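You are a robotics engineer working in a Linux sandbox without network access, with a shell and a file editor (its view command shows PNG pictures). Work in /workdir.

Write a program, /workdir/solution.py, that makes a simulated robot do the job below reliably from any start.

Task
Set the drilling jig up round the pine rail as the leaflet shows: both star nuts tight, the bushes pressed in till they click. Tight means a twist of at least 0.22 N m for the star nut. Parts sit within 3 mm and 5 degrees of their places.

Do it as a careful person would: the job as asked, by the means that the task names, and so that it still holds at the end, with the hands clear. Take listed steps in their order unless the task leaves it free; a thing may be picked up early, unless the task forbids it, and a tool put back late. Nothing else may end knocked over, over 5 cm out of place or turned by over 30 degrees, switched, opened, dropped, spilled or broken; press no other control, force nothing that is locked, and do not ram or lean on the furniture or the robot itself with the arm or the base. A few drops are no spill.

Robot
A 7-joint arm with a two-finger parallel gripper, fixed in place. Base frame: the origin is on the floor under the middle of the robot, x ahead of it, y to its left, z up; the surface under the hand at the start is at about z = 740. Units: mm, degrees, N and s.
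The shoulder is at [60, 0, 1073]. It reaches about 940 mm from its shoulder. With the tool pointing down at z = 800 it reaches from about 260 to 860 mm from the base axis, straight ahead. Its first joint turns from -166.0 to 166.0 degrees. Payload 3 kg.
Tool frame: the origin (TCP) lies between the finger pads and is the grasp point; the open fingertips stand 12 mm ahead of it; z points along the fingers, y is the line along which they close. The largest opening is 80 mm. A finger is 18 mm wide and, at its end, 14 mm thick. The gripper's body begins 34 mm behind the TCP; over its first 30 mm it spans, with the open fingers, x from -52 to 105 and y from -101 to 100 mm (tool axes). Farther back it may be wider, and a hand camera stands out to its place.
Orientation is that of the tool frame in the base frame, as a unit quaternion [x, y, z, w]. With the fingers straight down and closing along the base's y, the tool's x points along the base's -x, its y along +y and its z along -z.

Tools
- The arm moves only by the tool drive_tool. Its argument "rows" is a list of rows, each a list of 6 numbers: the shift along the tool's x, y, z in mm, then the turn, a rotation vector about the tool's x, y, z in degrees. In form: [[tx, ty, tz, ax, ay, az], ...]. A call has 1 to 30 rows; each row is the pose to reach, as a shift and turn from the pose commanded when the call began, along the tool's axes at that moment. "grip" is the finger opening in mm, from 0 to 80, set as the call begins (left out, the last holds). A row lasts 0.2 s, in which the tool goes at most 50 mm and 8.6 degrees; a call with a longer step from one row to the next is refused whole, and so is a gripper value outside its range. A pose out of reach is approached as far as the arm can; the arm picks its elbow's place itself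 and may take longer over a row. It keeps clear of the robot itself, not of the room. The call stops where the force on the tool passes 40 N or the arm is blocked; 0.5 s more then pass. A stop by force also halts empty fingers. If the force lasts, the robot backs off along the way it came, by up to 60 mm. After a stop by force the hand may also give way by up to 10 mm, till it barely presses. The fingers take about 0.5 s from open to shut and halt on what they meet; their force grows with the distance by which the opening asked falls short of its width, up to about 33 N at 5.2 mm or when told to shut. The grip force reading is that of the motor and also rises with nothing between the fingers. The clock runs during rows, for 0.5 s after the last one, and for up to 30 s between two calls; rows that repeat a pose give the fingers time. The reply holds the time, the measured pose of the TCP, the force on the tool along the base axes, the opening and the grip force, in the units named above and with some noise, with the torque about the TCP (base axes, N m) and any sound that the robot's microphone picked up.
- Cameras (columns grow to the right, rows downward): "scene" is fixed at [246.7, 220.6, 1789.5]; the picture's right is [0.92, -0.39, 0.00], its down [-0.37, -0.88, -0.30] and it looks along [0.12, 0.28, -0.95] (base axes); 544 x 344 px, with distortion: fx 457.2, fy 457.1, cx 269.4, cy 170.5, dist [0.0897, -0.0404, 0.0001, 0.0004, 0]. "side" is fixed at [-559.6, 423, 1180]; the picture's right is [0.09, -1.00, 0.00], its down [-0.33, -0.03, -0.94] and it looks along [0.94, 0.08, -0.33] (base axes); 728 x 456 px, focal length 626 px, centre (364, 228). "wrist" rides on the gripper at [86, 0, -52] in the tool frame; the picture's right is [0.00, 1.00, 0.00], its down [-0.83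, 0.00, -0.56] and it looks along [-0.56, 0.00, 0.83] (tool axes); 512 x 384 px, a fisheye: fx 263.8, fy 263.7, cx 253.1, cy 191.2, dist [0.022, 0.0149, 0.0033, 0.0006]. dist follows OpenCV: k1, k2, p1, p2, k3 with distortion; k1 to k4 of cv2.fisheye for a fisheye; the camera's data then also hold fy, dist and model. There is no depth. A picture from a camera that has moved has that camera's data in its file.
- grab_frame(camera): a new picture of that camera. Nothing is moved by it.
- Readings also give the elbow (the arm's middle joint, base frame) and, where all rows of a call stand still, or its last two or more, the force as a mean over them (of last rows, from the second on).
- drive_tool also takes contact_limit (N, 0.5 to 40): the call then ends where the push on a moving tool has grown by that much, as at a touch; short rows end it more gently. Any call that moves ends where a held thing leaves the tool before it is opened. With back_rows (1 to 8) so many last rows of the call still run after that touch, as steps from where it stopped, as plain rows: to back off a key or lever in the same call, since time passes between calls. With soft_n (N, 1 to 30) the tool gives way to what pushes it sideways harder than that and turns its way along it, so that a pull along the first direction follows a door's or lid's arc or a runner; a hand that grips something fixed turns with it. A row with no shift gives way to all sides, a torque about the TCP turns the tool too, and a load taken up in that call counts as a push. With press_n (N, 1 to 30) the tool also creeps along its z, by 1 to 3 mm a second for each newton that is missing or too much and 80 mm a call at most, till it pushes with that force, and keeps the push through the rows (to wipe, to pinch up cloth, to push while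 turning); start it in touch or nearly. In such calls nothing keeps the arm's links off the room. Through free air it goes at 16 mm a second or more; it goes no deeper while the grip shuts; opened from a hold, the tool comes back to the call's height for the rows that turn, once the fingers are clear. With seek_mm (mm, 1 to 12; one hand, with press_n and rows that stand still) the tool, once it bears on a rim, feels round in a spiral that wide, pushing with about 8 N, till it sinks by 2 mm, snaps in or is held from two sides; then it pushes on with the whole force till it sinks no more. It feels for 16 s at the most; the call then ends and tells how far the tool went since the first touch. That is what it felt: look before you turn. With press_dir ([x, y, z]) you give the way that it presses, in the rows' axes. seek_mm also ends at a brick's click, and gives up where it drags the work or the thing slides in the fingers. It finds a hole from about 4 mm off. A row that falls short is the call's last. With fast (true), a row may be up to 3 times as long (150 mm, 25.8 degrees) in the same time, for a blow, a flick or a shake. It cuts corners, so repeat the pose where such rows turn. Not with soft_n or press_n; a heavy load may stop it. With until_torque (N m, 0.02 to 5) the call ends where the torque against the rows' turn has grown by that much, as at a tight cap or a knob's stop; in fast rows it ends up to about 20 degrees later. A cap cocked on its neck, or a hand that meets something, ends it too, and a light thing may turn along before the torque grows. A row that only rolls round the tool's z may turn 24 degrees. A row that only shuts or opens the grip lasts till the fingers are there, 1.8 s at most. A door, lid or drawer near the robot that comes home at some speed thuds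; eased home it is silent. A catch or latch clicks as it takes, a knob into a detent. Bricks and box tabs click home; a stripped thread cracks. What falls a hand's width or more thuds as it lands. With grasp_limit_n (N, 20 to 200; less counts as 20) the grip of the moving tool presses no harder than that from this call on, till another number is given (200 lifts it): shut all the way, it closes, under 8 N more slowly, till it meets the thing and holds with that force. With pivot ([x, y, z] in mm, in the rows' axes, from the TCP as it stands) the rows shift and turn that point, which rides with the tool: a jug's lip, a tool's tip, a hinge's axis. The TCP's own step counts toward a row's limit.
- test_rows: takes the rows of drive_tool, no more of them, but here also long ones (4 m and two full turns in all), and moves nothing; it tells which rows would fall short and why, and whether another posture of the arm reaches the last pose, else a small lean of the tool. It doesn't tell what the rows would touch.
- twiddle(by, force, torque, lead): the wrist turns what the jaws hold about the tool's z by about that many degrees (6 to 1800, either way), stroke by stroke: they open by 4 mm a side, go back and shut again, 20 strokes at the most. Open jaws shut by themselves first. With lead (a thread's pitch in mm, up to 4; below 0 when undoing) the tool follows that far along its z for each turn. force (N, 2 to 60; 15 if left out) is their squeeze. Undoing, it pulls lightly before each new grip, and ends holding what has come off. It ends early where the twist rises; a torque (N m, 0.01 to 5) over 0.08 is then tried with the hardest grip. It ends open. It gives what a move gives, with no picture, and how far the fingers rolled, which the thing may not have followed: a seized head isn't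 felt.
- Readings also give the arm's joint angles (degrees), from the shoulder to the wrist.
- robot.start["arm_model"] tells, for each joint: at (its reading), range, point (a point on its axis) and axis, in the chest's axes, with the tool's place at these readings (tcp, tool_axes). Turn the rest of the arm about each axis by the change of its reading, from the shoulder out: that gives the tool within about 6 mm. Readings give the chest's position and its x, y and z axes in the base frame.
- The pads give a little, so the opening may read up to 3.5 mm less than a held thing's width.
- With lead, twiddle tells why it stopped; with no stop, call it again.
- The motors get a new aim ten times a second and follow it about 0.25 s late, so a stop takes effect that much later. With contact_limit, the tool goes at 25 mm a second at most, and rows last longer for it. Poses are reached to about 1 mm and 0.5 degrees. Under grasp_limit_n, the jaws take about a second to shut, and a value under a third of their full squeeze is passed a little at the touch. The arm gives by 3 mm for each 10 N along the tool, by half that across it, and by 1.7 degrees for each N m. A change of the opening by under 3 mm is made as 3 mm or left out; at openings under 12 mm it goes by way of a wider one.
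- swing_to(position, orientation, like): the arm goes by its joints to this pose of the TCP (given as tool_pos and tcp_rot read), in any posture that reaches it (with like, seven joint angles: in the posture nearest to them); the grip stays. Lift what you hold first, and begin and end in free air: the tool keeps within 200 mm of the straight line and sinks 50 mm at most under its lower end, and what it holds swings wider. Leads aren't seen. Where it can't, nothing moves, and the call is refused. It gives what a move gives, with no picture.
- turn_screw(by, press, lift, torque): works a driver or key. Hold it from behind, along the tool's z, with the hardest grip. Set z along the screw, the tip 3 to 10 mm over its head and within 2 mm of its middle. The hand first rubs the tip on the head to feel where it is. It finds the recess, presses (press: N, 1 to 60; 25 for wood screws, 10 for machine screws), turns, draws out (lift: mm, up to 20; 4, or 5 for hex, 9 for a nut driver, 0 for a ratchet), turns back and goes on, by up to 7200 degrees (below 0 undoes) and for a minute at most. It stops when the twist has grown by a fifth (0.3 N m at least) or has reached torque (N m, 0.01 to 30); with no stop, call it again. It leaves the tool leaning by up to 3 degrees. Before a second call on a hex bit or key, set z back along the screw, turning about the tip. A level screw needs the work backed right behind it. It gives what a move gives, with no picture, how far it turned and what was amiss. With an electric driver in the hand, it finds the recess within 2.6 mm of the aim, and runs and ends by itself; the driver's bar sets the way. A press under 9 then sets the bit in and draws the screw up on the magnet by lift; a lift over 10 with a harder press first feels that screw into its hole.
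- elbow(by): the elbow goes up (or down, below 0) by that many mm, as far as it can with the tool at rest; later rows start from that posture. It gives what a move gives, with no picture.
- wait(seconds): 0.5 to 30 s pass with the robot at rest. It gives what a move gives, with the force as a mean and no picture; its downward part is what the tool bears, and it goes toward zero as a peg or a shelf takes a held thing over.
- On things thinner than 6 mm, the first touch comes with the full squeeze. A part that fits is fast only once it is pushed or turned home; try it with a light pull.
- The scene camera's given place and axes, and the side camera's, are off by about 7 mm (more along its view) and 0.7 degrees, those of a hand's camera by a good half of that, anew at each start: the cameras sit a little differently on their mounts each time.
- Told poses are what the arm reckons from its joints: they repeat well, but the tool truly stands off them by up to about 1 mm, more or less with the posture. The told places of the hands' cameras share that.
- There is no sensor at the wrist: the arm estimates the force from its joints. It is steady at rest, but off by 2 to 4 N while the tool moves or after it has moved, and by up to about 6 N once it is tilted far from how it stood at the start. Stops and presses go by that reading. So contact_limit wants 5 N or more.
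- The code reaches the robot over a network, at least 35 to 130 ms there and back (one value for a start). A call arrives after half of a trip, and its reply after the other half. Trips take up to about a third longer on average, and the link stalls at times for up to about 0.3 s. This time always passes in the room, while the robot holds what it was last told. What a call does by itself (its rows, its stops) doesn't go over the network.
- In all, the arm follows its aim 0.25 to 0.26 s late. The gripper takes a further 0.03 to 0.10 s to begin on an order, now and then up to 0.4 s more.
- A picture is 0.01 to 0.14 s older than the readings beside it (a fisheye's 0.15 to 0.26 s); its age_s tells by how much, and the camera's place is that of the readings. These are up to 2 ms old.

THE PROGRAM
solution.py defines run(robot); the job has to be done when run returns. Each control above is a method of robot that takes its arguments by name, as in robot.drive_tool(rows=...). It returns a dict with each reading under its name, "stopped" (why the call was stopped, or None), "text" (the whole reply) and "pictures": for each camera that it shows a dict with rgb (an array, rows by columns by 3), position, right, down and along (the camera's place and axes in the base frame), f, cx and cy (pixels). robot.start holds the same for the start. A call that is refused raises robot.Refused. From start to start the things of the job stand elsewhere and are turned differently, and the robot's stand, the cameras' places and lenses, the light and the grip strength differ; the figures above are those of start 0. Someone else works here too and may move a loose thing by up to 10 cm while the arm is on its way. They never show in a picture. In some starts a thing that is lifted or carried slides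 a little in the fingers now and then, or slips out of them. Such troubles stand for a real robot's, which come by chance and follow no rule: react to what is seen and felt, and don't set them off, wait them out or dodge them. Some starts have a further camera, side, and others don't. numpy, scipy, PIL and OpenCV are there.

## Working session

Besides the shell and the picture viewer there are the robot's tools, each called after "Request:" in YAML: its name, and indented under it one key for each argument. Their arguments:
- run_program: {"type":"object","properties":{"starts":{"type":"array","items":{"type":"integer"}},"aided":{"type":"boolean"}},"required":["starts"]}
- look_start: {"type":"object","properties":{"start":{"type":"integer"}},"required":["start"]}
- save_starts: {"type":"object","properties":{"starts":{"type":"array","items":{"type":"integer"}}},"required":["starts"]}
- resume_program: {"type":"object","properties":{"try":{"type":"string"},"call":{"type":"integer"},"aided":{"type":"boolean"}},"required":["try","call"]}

Start 0 reads:
time: 0.0
tool_pos: [390.3, 127.2, 1052.1]
tcp_rot: [0.0, 1.0, 0.0, 0.0]
ft_force: [0.0, 0.0, 0.0]
torque: [0.0, 0.0, 0.0]
gripper_width: 79.9
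gripper_force: 0.0
joint angles: [25.6, -33.9, -4.4, 154.1, -2.8, 59.8, 23.4]
elbow: [-35.2, -51.9, 1381.1]
chest position: [0.1, 0.1, 1072.9]
chest axes: [[1.0, 0.0002, 0.0], [-0.0002, 1.0, 0.0], [0.0, 0.0, 1.0]]
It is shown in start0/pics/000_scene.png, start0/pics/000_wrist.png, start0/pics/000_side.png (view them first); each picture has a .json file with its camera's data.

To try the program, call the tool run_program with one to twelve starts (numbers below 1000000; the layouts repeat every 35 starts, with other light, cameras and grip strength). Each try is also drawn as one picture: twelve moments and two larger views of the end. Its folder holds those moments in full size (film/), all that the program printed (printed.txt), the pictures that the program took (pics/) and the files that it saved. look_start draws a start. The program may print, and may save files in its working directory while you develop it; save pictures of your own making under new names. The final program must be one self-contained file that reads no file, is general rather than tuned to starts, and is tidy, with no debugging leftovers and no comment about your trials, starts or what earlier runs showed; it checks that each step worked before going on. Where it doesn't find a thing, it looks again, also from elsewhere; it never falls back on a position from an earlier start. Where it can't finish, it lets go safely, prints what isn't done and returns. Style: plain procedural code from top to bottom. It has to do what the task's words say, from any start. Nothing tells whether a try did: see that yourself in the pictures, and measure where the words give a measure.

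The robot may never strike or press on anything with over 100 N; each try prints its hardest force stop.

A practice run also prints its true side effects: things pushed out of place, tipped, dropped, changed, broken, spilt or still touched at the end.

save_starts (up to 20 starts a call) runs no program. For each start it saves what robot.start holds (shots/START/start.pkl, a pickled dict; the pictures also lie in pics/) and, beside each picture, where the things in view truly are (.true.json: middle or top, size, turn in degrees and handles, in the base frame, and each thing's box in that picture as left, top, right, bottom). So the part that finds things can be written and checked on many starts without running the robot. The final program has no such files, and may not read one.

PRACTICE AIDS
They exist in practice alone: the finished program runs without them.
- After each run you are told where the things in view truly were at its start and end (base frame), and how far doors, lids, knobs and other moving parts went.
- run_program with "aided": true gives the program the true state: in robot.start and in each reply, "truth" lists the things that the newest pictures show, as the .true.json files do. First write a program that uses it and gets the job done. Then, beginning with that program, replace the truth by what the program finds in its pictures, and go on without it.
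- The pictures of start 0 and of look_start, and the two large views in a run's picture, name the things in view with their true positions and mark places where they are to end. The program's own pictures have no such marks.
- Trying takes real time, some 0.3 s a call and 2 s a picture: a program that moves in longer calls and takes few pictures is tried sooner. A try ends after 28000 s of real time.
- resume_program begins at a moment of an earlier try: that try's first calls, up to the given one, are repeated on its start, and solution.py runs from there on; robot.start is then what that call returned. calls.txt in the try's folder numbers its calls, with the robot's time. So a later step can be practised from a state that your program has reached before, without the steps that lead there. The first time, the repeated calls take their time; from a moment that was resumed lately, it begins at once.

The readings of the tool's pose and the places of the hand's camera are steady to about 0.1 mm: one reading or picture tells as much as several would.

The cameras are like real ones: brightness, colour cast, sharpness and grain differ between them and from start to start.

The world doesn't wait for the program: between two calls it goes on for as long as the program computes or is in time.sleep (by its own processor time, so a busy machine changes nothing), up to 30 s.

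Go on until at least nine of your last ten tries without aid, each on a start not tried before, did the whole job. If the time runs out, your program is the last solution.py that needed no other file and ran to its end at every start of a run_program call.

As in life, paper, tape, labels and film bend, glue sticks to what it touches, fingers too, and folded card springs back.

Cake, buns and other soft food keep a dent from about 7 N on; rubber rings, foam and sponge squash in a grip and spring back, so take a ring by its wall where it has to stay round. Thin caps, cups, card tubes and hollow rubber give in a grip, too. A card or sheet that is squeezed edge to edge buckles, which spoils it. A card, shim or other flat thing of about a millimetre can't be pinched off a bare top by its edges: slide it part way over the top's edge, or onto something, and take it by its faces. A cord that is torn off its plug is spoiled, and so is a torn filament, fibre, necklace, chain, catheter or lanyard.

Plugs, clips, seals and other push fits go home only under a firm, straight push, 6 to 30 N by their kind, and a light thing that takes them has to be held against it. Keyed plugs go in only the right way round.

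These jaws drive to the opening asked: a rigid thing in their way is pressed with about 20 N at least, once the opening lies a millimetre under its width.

```bash
cd /workdir; ls -laR . | head -50; for f in start0/pics/*.json; do echo $f; cat $f; echo; done; nproc; free -g; python3 -c "import cv2, scipy, numpy; print(cv2.__version__, scipy.__version__, numpy.__version__)"
```

```text
.:
total 16
drwxr-xr-x  4 agent agent 4096 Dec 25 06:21 .
drwxr-xr-x 22 root  root  4096 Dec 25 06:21 ..
drwxr-xr-x  2 agent agent 4096 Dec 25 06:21 pics
drwxr-xr-x  3 agent agent 4096 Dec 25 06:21 start0

./pics:
total 8
drwxr-xr-x 2 agent agent 4096 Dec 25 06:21 .
drwxr-xr-x 4 agent agent 4096 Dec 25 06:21 ..

./start0:
total 12
drwxr-xr-x 3 agent agent 4096 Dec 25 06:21 .
drwxr-xr-x 4 agent agent 4096 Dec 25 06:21 ..
drwxr-xr-x 2 agent agent 4096 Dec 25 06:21 pics

./start0/pics:
total 988
drwxr-xr-x 2 agent agent   4096 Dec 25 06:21 .
drwxr-xr-x 3 agent agent   4096 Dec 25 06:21 ..
-rw-r--r-- 1 agent agent    273 Jan  1  1970 000_scene.json
-rw-r--r-- 1 agent agent 304406 Jan  1  1970 000_scene.png
-rw-r--r-- 1 agent agent    195 Jan  1  1970 000_side.json
-rw-r--r-- 1 agent agent 380944 Jan  1  1970 000_side.png
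-rw-r--r-- 1 agent agent    265 Jan  1  1970 000_wrist.json
-rw-r--r-- 1 agent agent 296194 Jan  1  1970 000_wrist.png
start0/pics/000_scene.json
{"position": [246.7, 220.6, 1789.5], "right": [0.9209, -0.3898, 0.0], "down": [-0.3715, -0.8777, -0.3028], "along": [0.118, 0.2789, -0.9531], "f": 457.2, "cx": 269.4, "cy": 170.5, "fy": 457.1, "dist": [0.0897, -0.0404, 0.0001, 0.0004, 0], "model": "radial", "age_s": 0.047}
start0/pics/000_side.json
{"position": [-559.6, 423.0, 1180.0], "right": [0.0897, -0.996, 0.0], "down": [-0.3314, -0.0298, -0.943], "along": [0.9392, 0.0846, -0.3328], "f": 626.4, "cx": 364.0, "cy": 228.0, "age_s": 0.031}
start0/pics/000_wrist.json
{"position": [303.7, 126.7, 1105.0], "right": [-0.0025, 1.0, 0.0027], "down": [0.827, 0.0005, 0.5622], "along": [0.5622, 0.0036, -0.827], "f": 263.8, "cx": 253.1, "cy": 191.2, "fy": 263.7, "dist": [0.022, 0.0149, 0.0033, 0.0006], "model": "fisheye", "age_s": 0.231}
2
               total        used        free      shared  buff/cache   available
Mem:               3           0           3           0           0           3
Swap:              0           0           0
4.12.0 1.16.1 2.3.5
```

View /workdir/start0/pics/000_scene.png

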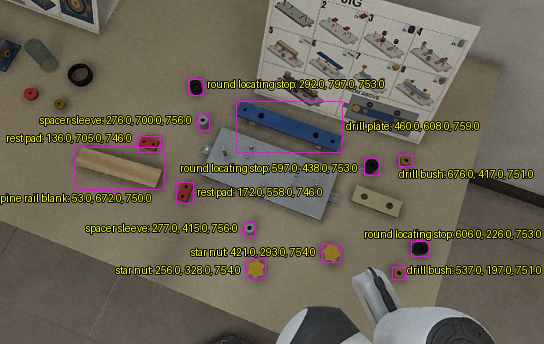

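View /workdir/start0/pics/000_wrist.png

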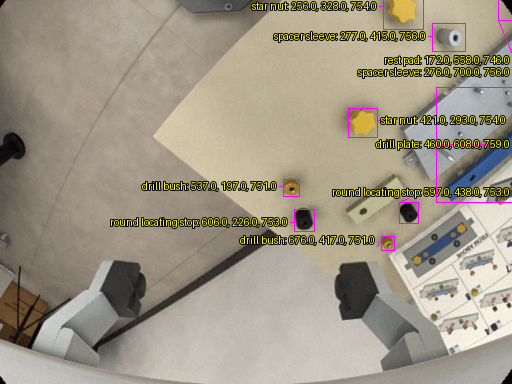

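View /workdir/start0/pics/000_side.png

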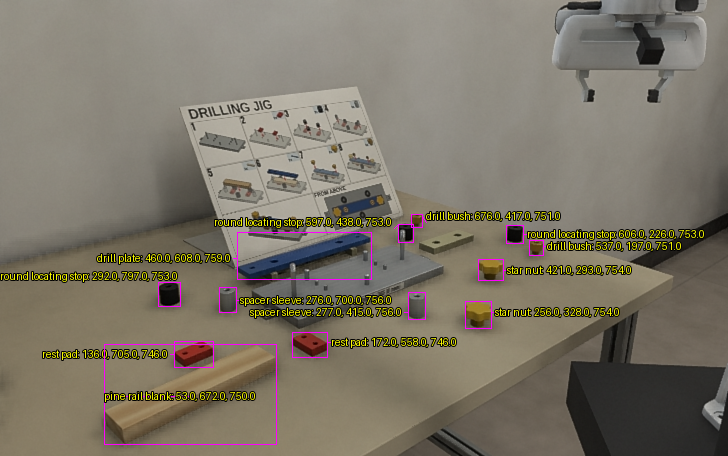

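Request:
save_starts:
  starts: [0,1,2,3,4,5,6,7,8,9,10,11,12,13,14,15,16,17,18,19]

```text
shots/0: start.pkl, pics/000_scene.true.json, pics/000_wrist.true.json, pics/000_side.true.json
shots/1: start.pkl, pics/000_scene.true.json, pics/000_wrist.true.json, pics/000_side.true.json
shots/2: start.pkl, pics/000_scene.true.json, pics/000_wrist.true.json, pics/000_side.true.json
shots/3: start.pkl, pics/000_scene.true.json, pics/000_wrist.true.json, pics/000_side.true.json
shots/4: start.pkl, pics/000_scene.true.json, pics/000_wrist.true.json, pics/000_side.true.json
shots/5: start.pkl, pics/000_scene.true.json, pics/000_wrist.true.json, pics/000_side.true.json
shots/6: start.pkl, pics/000_scene.true.json, pics/000_wrist.true.json, pics/000_side.true.json
shots/7: start.pkl, pics/000_scene.true.json, pics/000_wrist.true.json, pics/000_side.true.json
shots/8: start.pkl, pics/000_scene.true.json, pics/000_wrist.true.json, pics/000_side.true.json
shots/9: start.pkl, pics/000_scene.true.json, pics/000_wrist.true.json, pics/000_side.true.json
shots/10: start.pkl, pics/000_scene.true.json, pics/000_wrist.true.json, pics/000_side.true.json
shots/11: start.pkl, pics/000_scene.true.json, pics/000_wrist.true.json, pics/000_side.true.json
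shots/12: start.pkl, pics/000_scene.true.json, pics/000_wrist.true.json, pics/000_side.true.json
shots/13: start.pkl, pics/000_scene.true.json, pics/000_wrist.true.json, pics/000_side.true.json
shots/14: start.pkl, pics/000_scene.true.json, pics/000_wrist.true.json, pics/000_side.true.json
shots/15: start.pkl, pics/000_scene.true.json, pics/000_wrist.true.json, pics/000_side.true.json
shots/16: start.pkl, pics/000_scene.true.json, pics/000_wrist.true.json, pics/000_side.true.json
shots/17: start.pkl, pics/000_scene.true.json, pics/000_wrist.true.json, pics/000_side.true.json
shots/18: start.pkl, pics/000_scene.true.json, pics/000_wrist.true.json, pics/000_side.true.json
shots/19: start.pkl, pics/000_scene.true.json, pics/000_wrist.true.json, pics/000_side.true.json
```

Request:
look_start:
  start: 1

```text
time: 0.0
tool_pos: [396.9, 333.5, 1091.0]
tcp_rot: [-0.003, 1.0, 0.001, 0.0]
ft_force: [0.0, 0.0, 0.0]
torque: [0.0, 0.0, 0.0]
gripper_width: 80.0
gripper_force: 0.1
joint angles: [44.2, -13.5, 0.4, 130.6, 0.2, 62.8, 44.2]
elbow: [64.2, 5.2, 1400.0]
chest position: [-0.1, -0.0, 1072.8]
chest axes: [[1.0, 0.0, 0.0], [0.0, 1.0, 0.0], [0.0, 0.0, 1.0]]
pictures: runs/002_start1/pics/000_scene.png, runs/002_start1/pics/000_wrist.png, runs/002_start1/pics/000_side.png
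```

Request:
save_starts:
  starts: [20,21,22,23,24,25,26,27,28,29,30,31,32,33,34,35,36,37,38,39]

```text
shots/20: start.pkl, pics/000_scene.true.json, pics/000_wrist.true.json, pics/000_side.true.json
shots/21: start.pkl, pics/000_scene.true.json, pics/000_wrist.true.json, pics/000_side.true.json
shots/22: start.pkl, pics/000_scene.true.json, pics/000_wrist.true.json, pics/000_side.true.json
shots/23: start.pkl, pics/000_scene.true.json, pics/000_wrist.true.json, pics/000_side.true.json
shots/24: start.pkl, pics/000_scene.true.json, pics/000_wrist.true.json, pics/000_side.true.json
shots/25: start.pkl, pics/000_scene.true.json, pics/000_wrist.true.json, pics/000_side.true.json
shots/26: start.pkl, pics/000_scene.true.json, pics/000_wrist.true.json, pics/000_side.true.json
shots/27: start.pkl, pics/000_scene.true.json, pics/000_wrist.true.json, pics/000_side.true.json
shots/28: start.pkl, pics/000_scene.true.json, pics/000_wrist.true.json, pics/000_side.true.json
shots/29: start.pkl, pics/000_scene.true.json, pics/000_wrist.true.json, pics/000_side.true.json
shots/30: start.pkl, pics/000_scene.true.json, pics/000_wrist.true.json, pics/000_side.true.json
shots/31: start.pkl, pics/000_scene.true.json, pics/000_wrist.true.json, pics/000_side.true.json
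shots/32: start.pkl, pics/000_scene.true.json, pics/000_wrist.true.json, pics/000_side.true.json
shots/33: start.pkl, pics/000_scene.true.json, pics/000_wrist.true.json, pics/000_side.true.json
shots/34: start.pkl, pics/000_scene.true.json, pics/000_wrist.true.json, pics/000_side.true.json
shots/35: start.pkl, pics/000_scene.true.json, pics/000_wrist.true.json, pics/000_side.true.json
shots/36: start.pkl, pics/000_scene.true.json, pics/000_wrist.true.json, pics/000_side.true.json
shots/37: start.pkl, pics/000_scene.true.json, pics/000_wrist.true.json, pics/000_side.true.json
shots/38: start.pkl, pics/000_scene.true.json, pics/000_wrist.true.json, pics/000_side.true.json
shots/39: start.pkl, pics/000_scene.true.json, pics/000_wrist.true.json, pics/000_side.true.json
```

```bash
cd /workdir; ls shots/0 shots/0/pics; cat shots/0/pics/000_scene.true.json; echo; python3 -c "
import pickle
s=pickle.load(open('shots/0/start.pkl','rb'))
for k,v in s.items():
    if k=='pictures':
        for c,p in v.items(): print(c,{a:(b if a!='rgb' else b.shape) for a,b in p.items()})
    else: print(k,repr(v))
"
```

```text
shots/0:
pics
start.pkl

shots/0/pics:
000_scene.json
000_scene.png
000_scene.true.json
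000_side.json
000_side.png
000_side.true.json
000_wrist.json
000_wrist.png
000_wrist.true.json
{"time_s": 0.0, "things": [{"name": "rest pad", "centre": [172.0, 558.0, 746.0], "size": [26.0, 42.0, 12.0], "yaw": 138.0, "tilt": 0, "foot_top_z": [740.0, 752.0], "box": [176, 182, 193, 203]}, {"name": "rest pad", "centre": [136.0, 705.0, 746.0], "size": [26.0, 42.0, 12.0], "yaw": 49.0, "tilt": 0, "foot_top_z": [740.0, 752.0], "box": [138, 136, 160, 152]}, {"name": "round locating stop", "centre": [606.0, 226.0, 753.0], "size": [30.0, 30.0, 27.0], "yaw": -100.0, "tilt": 0, "foot_top_z": [740.0, 767.0], "box": [411, 241, 429, 256]}, {"name": "round locating stop", "centre": [597.0, 438.0, 753.0], "size": [30.0, 30.0, 27.0], "yaw": 110.0, "tilt": 0, "foot_top_z": [740.0, 767.0], "box": [364, 158, 379, 175]}, {"name": "round locating stop", "centre": [292.0, 797.0, 753.0], "size": [30.0, 30.0, 27.0], "yaw": 25.0, "tilt": 0, "foot_top_z": [740.0, 767.0], "box": [189, 79, 203, 95]}, {"name": "pine rail blank", "centre": [53.0, 672.0, 750.0], "size": [200.0, 45.0, 20.0], "yaw": 140.0, "tilt": 0, "foot_top_z": [740.0, 760.0], "box": [74, 147, 164, 189]}, {"name": "spacer sleeve", "centre": [276.0, 700.0, 756.0], "size": [24.0, 24.0, 32.0], "yaw": -157.0, "tilt": 0, "foot_top_z": [740.0, 772.0], "box": [198, 115, 209, 130]}, {"name": "spacer sleeve", "centre": [277.0, 415.0, 756.0], "size": [24.0, 24.0, 32.0], "yaw": 74.0, "tilt": 0, "foot_top_z": [740.0, 772.0], "box": [244, 223, 255, 236]}, {"name": "drill plate", "centre": [460.0, 608.0, 759.0], "size": [260.0, 40.0, 10.0], "yaw": -45.0, "tilt": 0, "foot_top_z": [754.0, 764.0], "box": [236, 101, 342, 152]}, {"name": "drill bush", "centre": [676.0, 417.0, 751.0], "size": [24.0, 24.0, 23.0], "yaw": -89.0, "tilt": 0, "foot_top_z": [740.0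, 763.0], "box": [399, 155, 412, 166]}, {"name": "drill bush", "centre": [537.0, 197.0, 751.0], "size": [24.0, 24.0, 23.0], "yaw": 174.0, "tilt": 0, "foot_top_z": [740.0, 763.0], "box": [392, 267, 405, 279]}, {"name": "star nut", "centre": [256.0, 328.0, 754.0], "size": [40.0, 36.0, 28.0], "yaw": 178.0, "tilt": 0, "foot_top_z": [740.0, 768.0], "box": [247, 259, 265, 278]}, {"name": "star nut", "centre": [421.0, 293.0, 754.0], "size": [40.0, 36.0, 28.0], "yaw": 24.0, "tilt": 0, "foot_top_z": [740.0, 768.0], "box": [322, 244, 340, 262]}]}
stopped None
text 'time: 0.0\ntool_pos: [390.3, 127.2, 1052.1]\ntcp_rot: [0.0, 1.0, 0.0, 0.0]\nft_force: [0.0, 0.0, 0.0]\ntorque: [0.0, 0.0, 0.0]\ngripper_width: 79.9\ngripper_force: 0.0\njoint angles: [25.6, -33.9, -4.4, 154.1, -2.8, 59.8, 23.4]\nelbow: [-35.2, -51.9, 1381.1]\nchest position: [0.1, 0.1, 1072.9]\nchest axes: [[1.0, 0.0002, 0.0], [-0.0002, 1.0, 0.0], [0.0, 0.0, 1.0]]'
time 0.0
tool_pos [390.3, 127.2, 1052.1]
tcp_rot [0.0, 1.0, 0.0, 0.0]
ft_force [0.0, 0.0, 0.0]
torque [0.0, 0.0, 0.0]
gripper_width 79.9
gripper_force 0.0
joint angles [25.6, -33.9, -4.4, 154.1, -2.8, 59.8, 23.4]
elbow [-35.2, -51.9, 1381.1]
chest position [0.1, 0.1, 1072.9]
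chest axes [[1.0, 0.0002, 0.0], [-0.0002, 1.0, 0.0], [0.0, 0.0, 1.0]]
scene {'position': array([ 246.7,  220.6, 1789.5]), 'right': array([ 0.9209, -0.3898,  0.    ]), 'down': array([-0.3715, -0.8777, -0.3028]), 'along': array([ 0.118 ,  0.2789, -0.9531]), 'f': 457.2, 'cx': 269.4, 'cy': 170.5, 'fy': 457.1, 'dist': array([ 0.0897, -0.0404,  0.0001,  0.0004,  0.    ]), 'model': 'radial', 'age_s': 0.047, 'rgb': (344, 544, 3)}
wrist {'position': array([ 303.7,  126.7, 1105. ]), 'right': array([-0.0025,  1.    ,  0.0027]), 'down': array([8.270e-01, 5.000e-04, 5.622e-01]), 'along': array([ 0.5622,  0.0036, -0.827 ]), 'f': 263.8, 'cx': 253.1, 'cy': 191.2, 'fy': 263.7, 'dist': array([0.022 , 0.0149, 0.0033, 0.0006]), 'model': 'fisheye', 'age_s': 0.231, 'rgb': (384, 512, 3)}
side {'position': array([-559.6,  423. , 1180. ]), 'right': array([ 0.0897, -0.996 ,  0.    ]), 'down': array([-0.3314, -0.0298, -0.943 ]), 'along': array([ 0.9392,  0.0846, -0.3328]), 'f': 626.4, 'cx': 364.0, 'cy': 228.0, 'age_s': 0.031, 'rgb': (456, 728, 3)}
arm_model {'at': [25.65, -33.89, -4.43, 154.07, -2.85, 59.8, 23.37], 'range': [[-164.0, 164.0], [-99.0, 99.0], [-164.0, 164.0], [6.0, 174.0], [-164.0, 164.0], [-33.0, 179.0], [-209.0, 119.0]], 'point': [[60.0, 0.0, 0.0], [60.0, 0.0, 0.0], [-98.8, -76.3, 262.3], [-34.5, -52.5, 308.2], [309.6, 92.1, 186.1], [309.6, 92.1, 186.1], [390.4, 127.0, 79.0]], 'axis': [[0.0, 0.0, 1.0], [-0.4329, 0.9015, 0.0], [-0.5027, -0.2414, 0.8301], [-0.3738, 0.9265, 0.043], [0.7929, 0.3433, -0.5034], [-0.3973, 0.9177, 0.0001], [-0.0004, 0.0, -1.0]], 'slides': [False, False, False, False, False, False, False], 'tcp': [390.3, 127.0, -21.0], 'tool_axes': [[-1.0, -0.0006, 0.0004], [-0.0006, 1.0, 0.0], [-0.0004, 0.0, -1.0]]}
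```

View /workdir/runs/002_start1/pics/000_side.png

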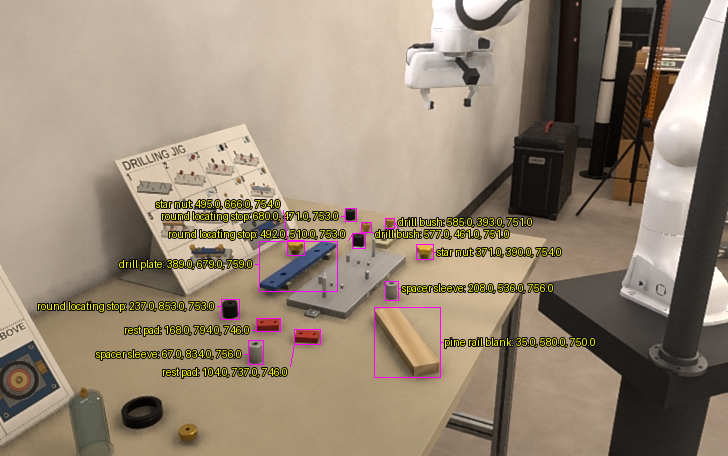

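View /workdir/runs/002_start1/pics/000_scene.png

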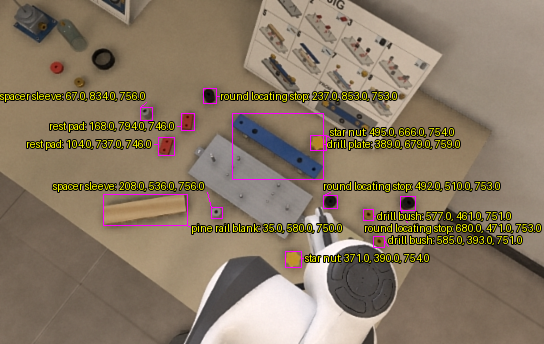

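```bash
cd /workdir; mkdir -p dev; cat > dev/mont.py <<'E'
import pickle,sys,cv2,numpy as np
for cam,cols,rows in (('scene',3,4),('wrist',3,3),('side',2,3)):
    ims=[]
    for s in range(40):
        st=pickle.load(open(f'shots/{s}/start.pkl','rb'))
        if cam not in st['pictures']: print(s,'no',cam); continue
        im=st['pictures'][cam]['rgb'][:,:,::-1].copy()
        cv2.putText(im,str(s),(5,20),0,0.7,(0,255,255),2)
        ims.append(im)
    print(set(i.shape for i in ims))
    H=max(i.shape[0] for i in ims);W=max(i.shape[1] for i in ims)
    n=cols*rows
    for k in range(0,len(ims),n):
        M=np.zeros((H*rows,W*cols,3),np.uint8)
        for j,im in enumerate(ims[k:k+n]):
            M[(j//cols)*H:(j//cols)*H+im.shape[0],(j%cols)*W:(j%cols)*W+im.shape[1]]=im
        cv2.imwrite(f'dev/m_{cam}_{k//n}.png',M)
E
python3 dev/mont.py; python3 - <<'E'
import pickle,json
for s in range(40):
    st=pickle.load(open(f'/workdir/shots/{s}/start.pkl','rb'))
    th={}
    for c in ('scene','wrist','side'):
        for t in json.load(open(f'/workdir/shots/{s}/pics/000_{c}.true.json'))['things']:
            th[(t['name'],tuple(t['centre']))]=t
    pl=[t for t in th.values() if t['name']=='drill plate']
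    rl=[t for t in th.values() if t['name']=='pine rail blank']
    print(s,st['tool_pos'],len(th),[(t['centre'],t['size'],t['yaw']) for t in pl+rl],st['pictures']['scene']['position'], round(st['pictures']['wrist']['f']))
E
```

```text
{(344, 544, 3)}
{(384, 512, 3)}
{(456, 728, 3)}
0 [390.3, 127.2, 1052.1] 13 [([460.0, 608.0, 759.0], [260.0, 40.0, 10.0], -45.0), ([53.0, 672.0, 750.0], [200.0, 45.0, 20.0], 140.0)] [ 246.7  220.6 1789.5] 264
1 [396.9, 333.5, 1091.0] 13 [([389.0, 679.0, 759.0], [260.0, 40.0, 10.0], -45.0), ([35.0, 580.0, 750.0], [200.0, 45.0, 20.0], -2.0)] [ 305.9  348.7 1804.8] 264
2 [516.4, 168.9, 1007.6] 13 [([705.0, 5.0, 759.0], [260.0, 40.0, 10.0], -90.0), ([432.0, 338.0, 750.0], [200.0, 45.0, 20.0], -169.0)] [ 258.4 -421.6 2141.4] 264
3 [462.4, 278.6, 1069.6] 13 [([672.0, 396.0, 759.0], [260.0, 40.0, 10.0], -45.0), ([246.0, 381.0, 750.0], [200.0, 45.0, 20.0], -177.0)] [ 454.2  180.1 1815.1] 264
4 [379.3, 278.6, 1086.2] 13 [([460.0, 608.0, 759.0], [260.0, 40.0, 10.0], -45.0), ([189.0, 722.0, 750.0], [200.0, 45.0, 20.0], 28.0)] [-100.8  402.3 2129.2] 264
5 [405.9, 203.4, 1027.3] 13 [([672.0, 396.0, 759.0], [260.0, 40.0, 10.0], -45.0), ([364.0, 629.0, 750.0], [200.0, 45.0, 20.0], -158.0)] [ 422.    77.5 1873. ] 264
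6 [398.4, 46.3, 1081.7] 13 [([705.0, -45.0, 759.0], [260.0, 40.0, 10.0], -90.0), ([382.0, 178.0, 750.0], [200.0, 45.0, 20.0], -102.0)] [ 331.8 -218.4 1809.2] 264
7 [420.9, 241.8, 1092.7] 13 [([460.0, 608.0, 759.0], [260.0, 40.0, 10.0], -45.0), ([62.0, 731.0, 750.0], [200.0, 45.0, 20.0], 42.0)] [  58.   346.3 2135.3] 264
8 [360.4, -208.7, 1036.9] 13 [([705.0, -45.0, 759.0], [260.0, 40.0, 10.0], -90.0), ([581.0, 204.0, 750.0], [200.0, 45.0, 20.0], -118.0)] [ 361.1  314.1 1797.8] 264
9 [59.8, 411.3, 1049.3] 13 [([566.0, 502.0, 759.0], [260.0, 40.0, 10.0], -45.0), ([159.0, 522.0, 750.0], [200.0, 45.0, 20.0], 105.0)] [ 165.3  278.1 1791.8] 264
10 [453.5, 206.5, 1039.9] 13 [([636.0, 502.0, 759.0], [260.0, 40.0, 10.0], -45.0), ([203.0, 545.0, 750.0], [200.0, 45.0, 20.0], -49.0)] [ 363.3  349.1 1822. ] 264
11 [369.6, 144.6, 1040.4] 13 [([705.0, 5.0, 759.0], [260.0, 40.0, 10.0], -90.0), ([409.0, 189.0, 750.0], [200.0, 45.0, 20.0], 70.0)] [ 444.6   66.7 1773.4] 264
12 [428.3, 127.7, 1074.6] 13 [([672.0, 396.0, 759.0], [260.0, 40.0, 10.0], -45.0), ([317.0, 306.0, 750.0], [200.0, 45.0, 20.0], 104.0)] [ 483.9  -37.8 1820.5] 264
13 [79.6, 366.7, 1083.6] 13 [([601.0, 467.0, 759.0], [260.0, 40.0, 10.0], -45.0), ([166.0, 477.0, 750.0], [200.0, 45.0, 20.0], -96.0)] [ 162.9  345.6 1817.7] 264
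14 [417.6, -80.2, 1101.9] 13 [([705.0, -45.0, 759.0], [260.0, 40.0, 10.0], -90.0), ([437.0, 307.0, 750.0], [200.0, 45.0, 20.0], 157.0)] [ 560.8  -70.6 1820.9] 264
15 [423.7, -116.8, 1107.0] 13 [([755.0, 105.0, 759.0], [260.0, 40.0, 10.0], -90.0), ([458.0, 325.0, 750.0], [200.0, 45.0, 20.0], 16.0)] [ 427.8  407.  1828.7] 264
16 [380.4, 397.3, 1110.0] 13 [([566.0, 573.0, 759.0], [260.0, 40.0, 10.0], -45.0), ([175.0, 624.0, 750.0], [200.0, 45.0, 20.0], 53.0)] [ 316.6   68.4 2118. ] 264
17 [478.7, 79.8, 1109.2] 13 [([601.0, 537.0, 759.0], [260.0, 40.0, 10.0], -45.0), ([190.0, 624.0, 750.0], [200.0, 45.0, 20.0], -55.0)] [ 149.6  295.9 1810.3] 264
18 [398.8, -75.9, 1042.6] 13 [([636.0, 431.0, 759.0], [260.0, 40.0, 10.0], -45.0), ([273.0, 481.0, 750.0], [200.0, 45.0, 20.0], -30.0)] [ 203.8  249.  1818.1] 264
19 [374.4, -25.0, 1069.3] 13 [([601.0, 467.0, 759.0], [260.0, 40.0, 10.0], -45.0), ([338.0, 312.0, 750.0], [200.0, 45.0, 20.0], -47.0)] [ 170.2  205.6 1742.3] 264
20 [365.2, 363.3, 1060.1] 13 [([705.0, 155.0, 759.0], [260.0, 40.0, 10.0], -90.0), ([597.0, 456.0, 750.0], [200.0, 45.0, 20.0], 27.0)] [ 408.9  460.2 1811.7] 264
21 [321.9, 458.5, 1089.4] 13 [([566.0, 502.0, 759.0], [260.0, 40.0, 10.0], -45.0), ([390.0, 763.0, 750.0], [200.0, 45.0, 20.0], 143.0)] [ 466.8   31.1 1852.9] 264
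22 [455.7, 64.4, 1053.5] 13 [([705.0, -45.0, 759.0], [260.0, 40.0, 10.0], -90.0), ([384.0, 162.0, 750.0], [200.0, 45.0, 20.0], -108.0)] [ 422.6  234.8 1778.8] 264
23 [463.9, 59.5, 1019.2] 13 [([705.0, 5.0, 759.0], [260.0, 40.0, 10.0], -90.0), ([438.0, 252.0, 750.0], [200.0, 45.0, 20.0], 92.0)] [ 230.2   24.2 2108.4] 264
24 [411.8, 208.2, 1016.0] 13 [([705.0, 5.0, 759.0], [260.0, 40.0, 10.0], -90.0), ([854.0, 263.0, 750.0], [200.0, 45.0, 20.0], 162.0)] [ 326.6  -53.1 1914.1] 264
25 [287.8, -350.6, 1027.2] 13 [([705.0, -45.0, 759.0], [260.0, 40.0, 10.0], -90.0), ([758.0, 366.0, 750.0], [200.0, 45.0, 20.0], 10.0)] [ 275.3  -20.8 1912.5] 264
26 [127.6, -374.8, 1074.1] 13 [([467.0, -530.0, 759.0], [260.0, 40.0, 10.0], -135.0), ([648.0, -249.0, 750.0], [200.0, 45.0, 20.0], -163.0)] [  -7.  -546.4 1832. ] 264
27 [474.7, 216.7, 1084.8] 13 [([601.0, 467.0, 759.0], [260.0, 40.0, 10.0], -45.0), ([296.0, 284.0, 750.0], [200.0, 45.0, 20.0], 170.0)] [ 371.8  179.9 1822.1] 264
28 [194.0, -338.1, 1106.9] 13 [([705.0, -95.0, 759.0], [260.0, 40.0, 10.0], -90.0), ([553.0, 237.0, 750.0], [200.0, 45.0, 20.0], -116.0)] [ 313.5   27.3 1836.1] 264
29 [450.0, 149.5, 1018.6] 13 [([601.0, 538.0, 759.0], [260.0, 40.0, 10.0], -45.0), ([220.0, 496.0, 750.0], [200.0, 45.0, 20.0], 92.0)] [ 137.   456.1 1790.1] 264
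30 [356.2, -126.3, 1059.5] 13 [([705.0, -95.0, 759.0], [260.0, 40.0, 10.0], -90.0), ([546.0, 283.0, 750.0], [200.0, 45.0, 20.0], -11.0)] [ 381.4   19.2 1844.7] 264
31 [463.8, -152.2, 1044.4] 13 [([705.0, -95.0, 759.0], [260.0, 40.0, 10.0], -90.0), ([583.0, 180.0, 750.0], [200.0, 45.0, 20.0], 88.0)] [ 347.3 -124.2 1889.6] 264
32 [389.3, 130.7, 1053.8] 14 [([705.0, -145.0, 759.0], [260.0, 40.0, 10.0], -90.0), ([462.0, 148.0, 750.0], [200.0, 45.0, 20.0], -28.0)] [ 348.2 -239.5 1859.1] 264
33 [378.4, 293.9, 1091.0] 13 [([566.0, 502.0, 759.0], [260.0, 40.0, 10.0], -45.0), ([174.0, 635.0, 750.0], [200.0, 45.0, 20.0], 158.0)] [ 376.3   -9.6 2140.3] 264
34 [226.6, -402.1, 1079.1] 13 [([705.0, -145.0, 759.0], [260.0, 40.0, 10.0], -90.0), ([471.0, 49.0, 750.0], [200.0, 45.0, 20.0], -127.0)] [ 361.7 -157.1 1841.4] 264
35 [287.2, 457.5, 1031.1] 14 [([460.0, 608.0, 759.0], [260.0, 40.0, 10.0], -45.0), ([53.0, 672.0, 750.0], [200.0, 45.0, 20.0], 140.0)] [ 563.5  747.7 2117.2] 264
36 [314.5, 441.1, 1005.8] 13 [([389.0, 679.0, 759.0], [260.0, 40.0, 10.0], -45.0), ([35.0, 580.0, 750.0], [200.0, 45.0, 20.0], -2.0)] [ -57.9  675.1 1754.8] 264
37 [395.6, 109.4, 1095.0] 13 [([705.0, 5.0, 759.0], [260.0, 40.0, 10.0], -90.0), ([432.0, 338.0, 750.0], [200.0, 45.0, 20.0], -169.0)] [ 170.2  130.9 2197.1] 264
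38 [472.8, 107.6, 1053.3] 13 [([672.0, 396.0, 759.0], [260.0, 40.0, 10.0], -45.0), ([246.0, 381.0, 750.0], [200.0, 45.0, 20.0], -177.0)] [ 406.7    4.2 2140.6] 264
39 [391.0, 210.3, 1043.8] 13 [([460.0, 608.0, 759.0], [260.0, 40.0, 10.0], -45.0), ([189.0, 722.0, 750.0], [200.0, 45.0, 20.0], 28.0)] [  49.2  413.  1810.6] 264
```

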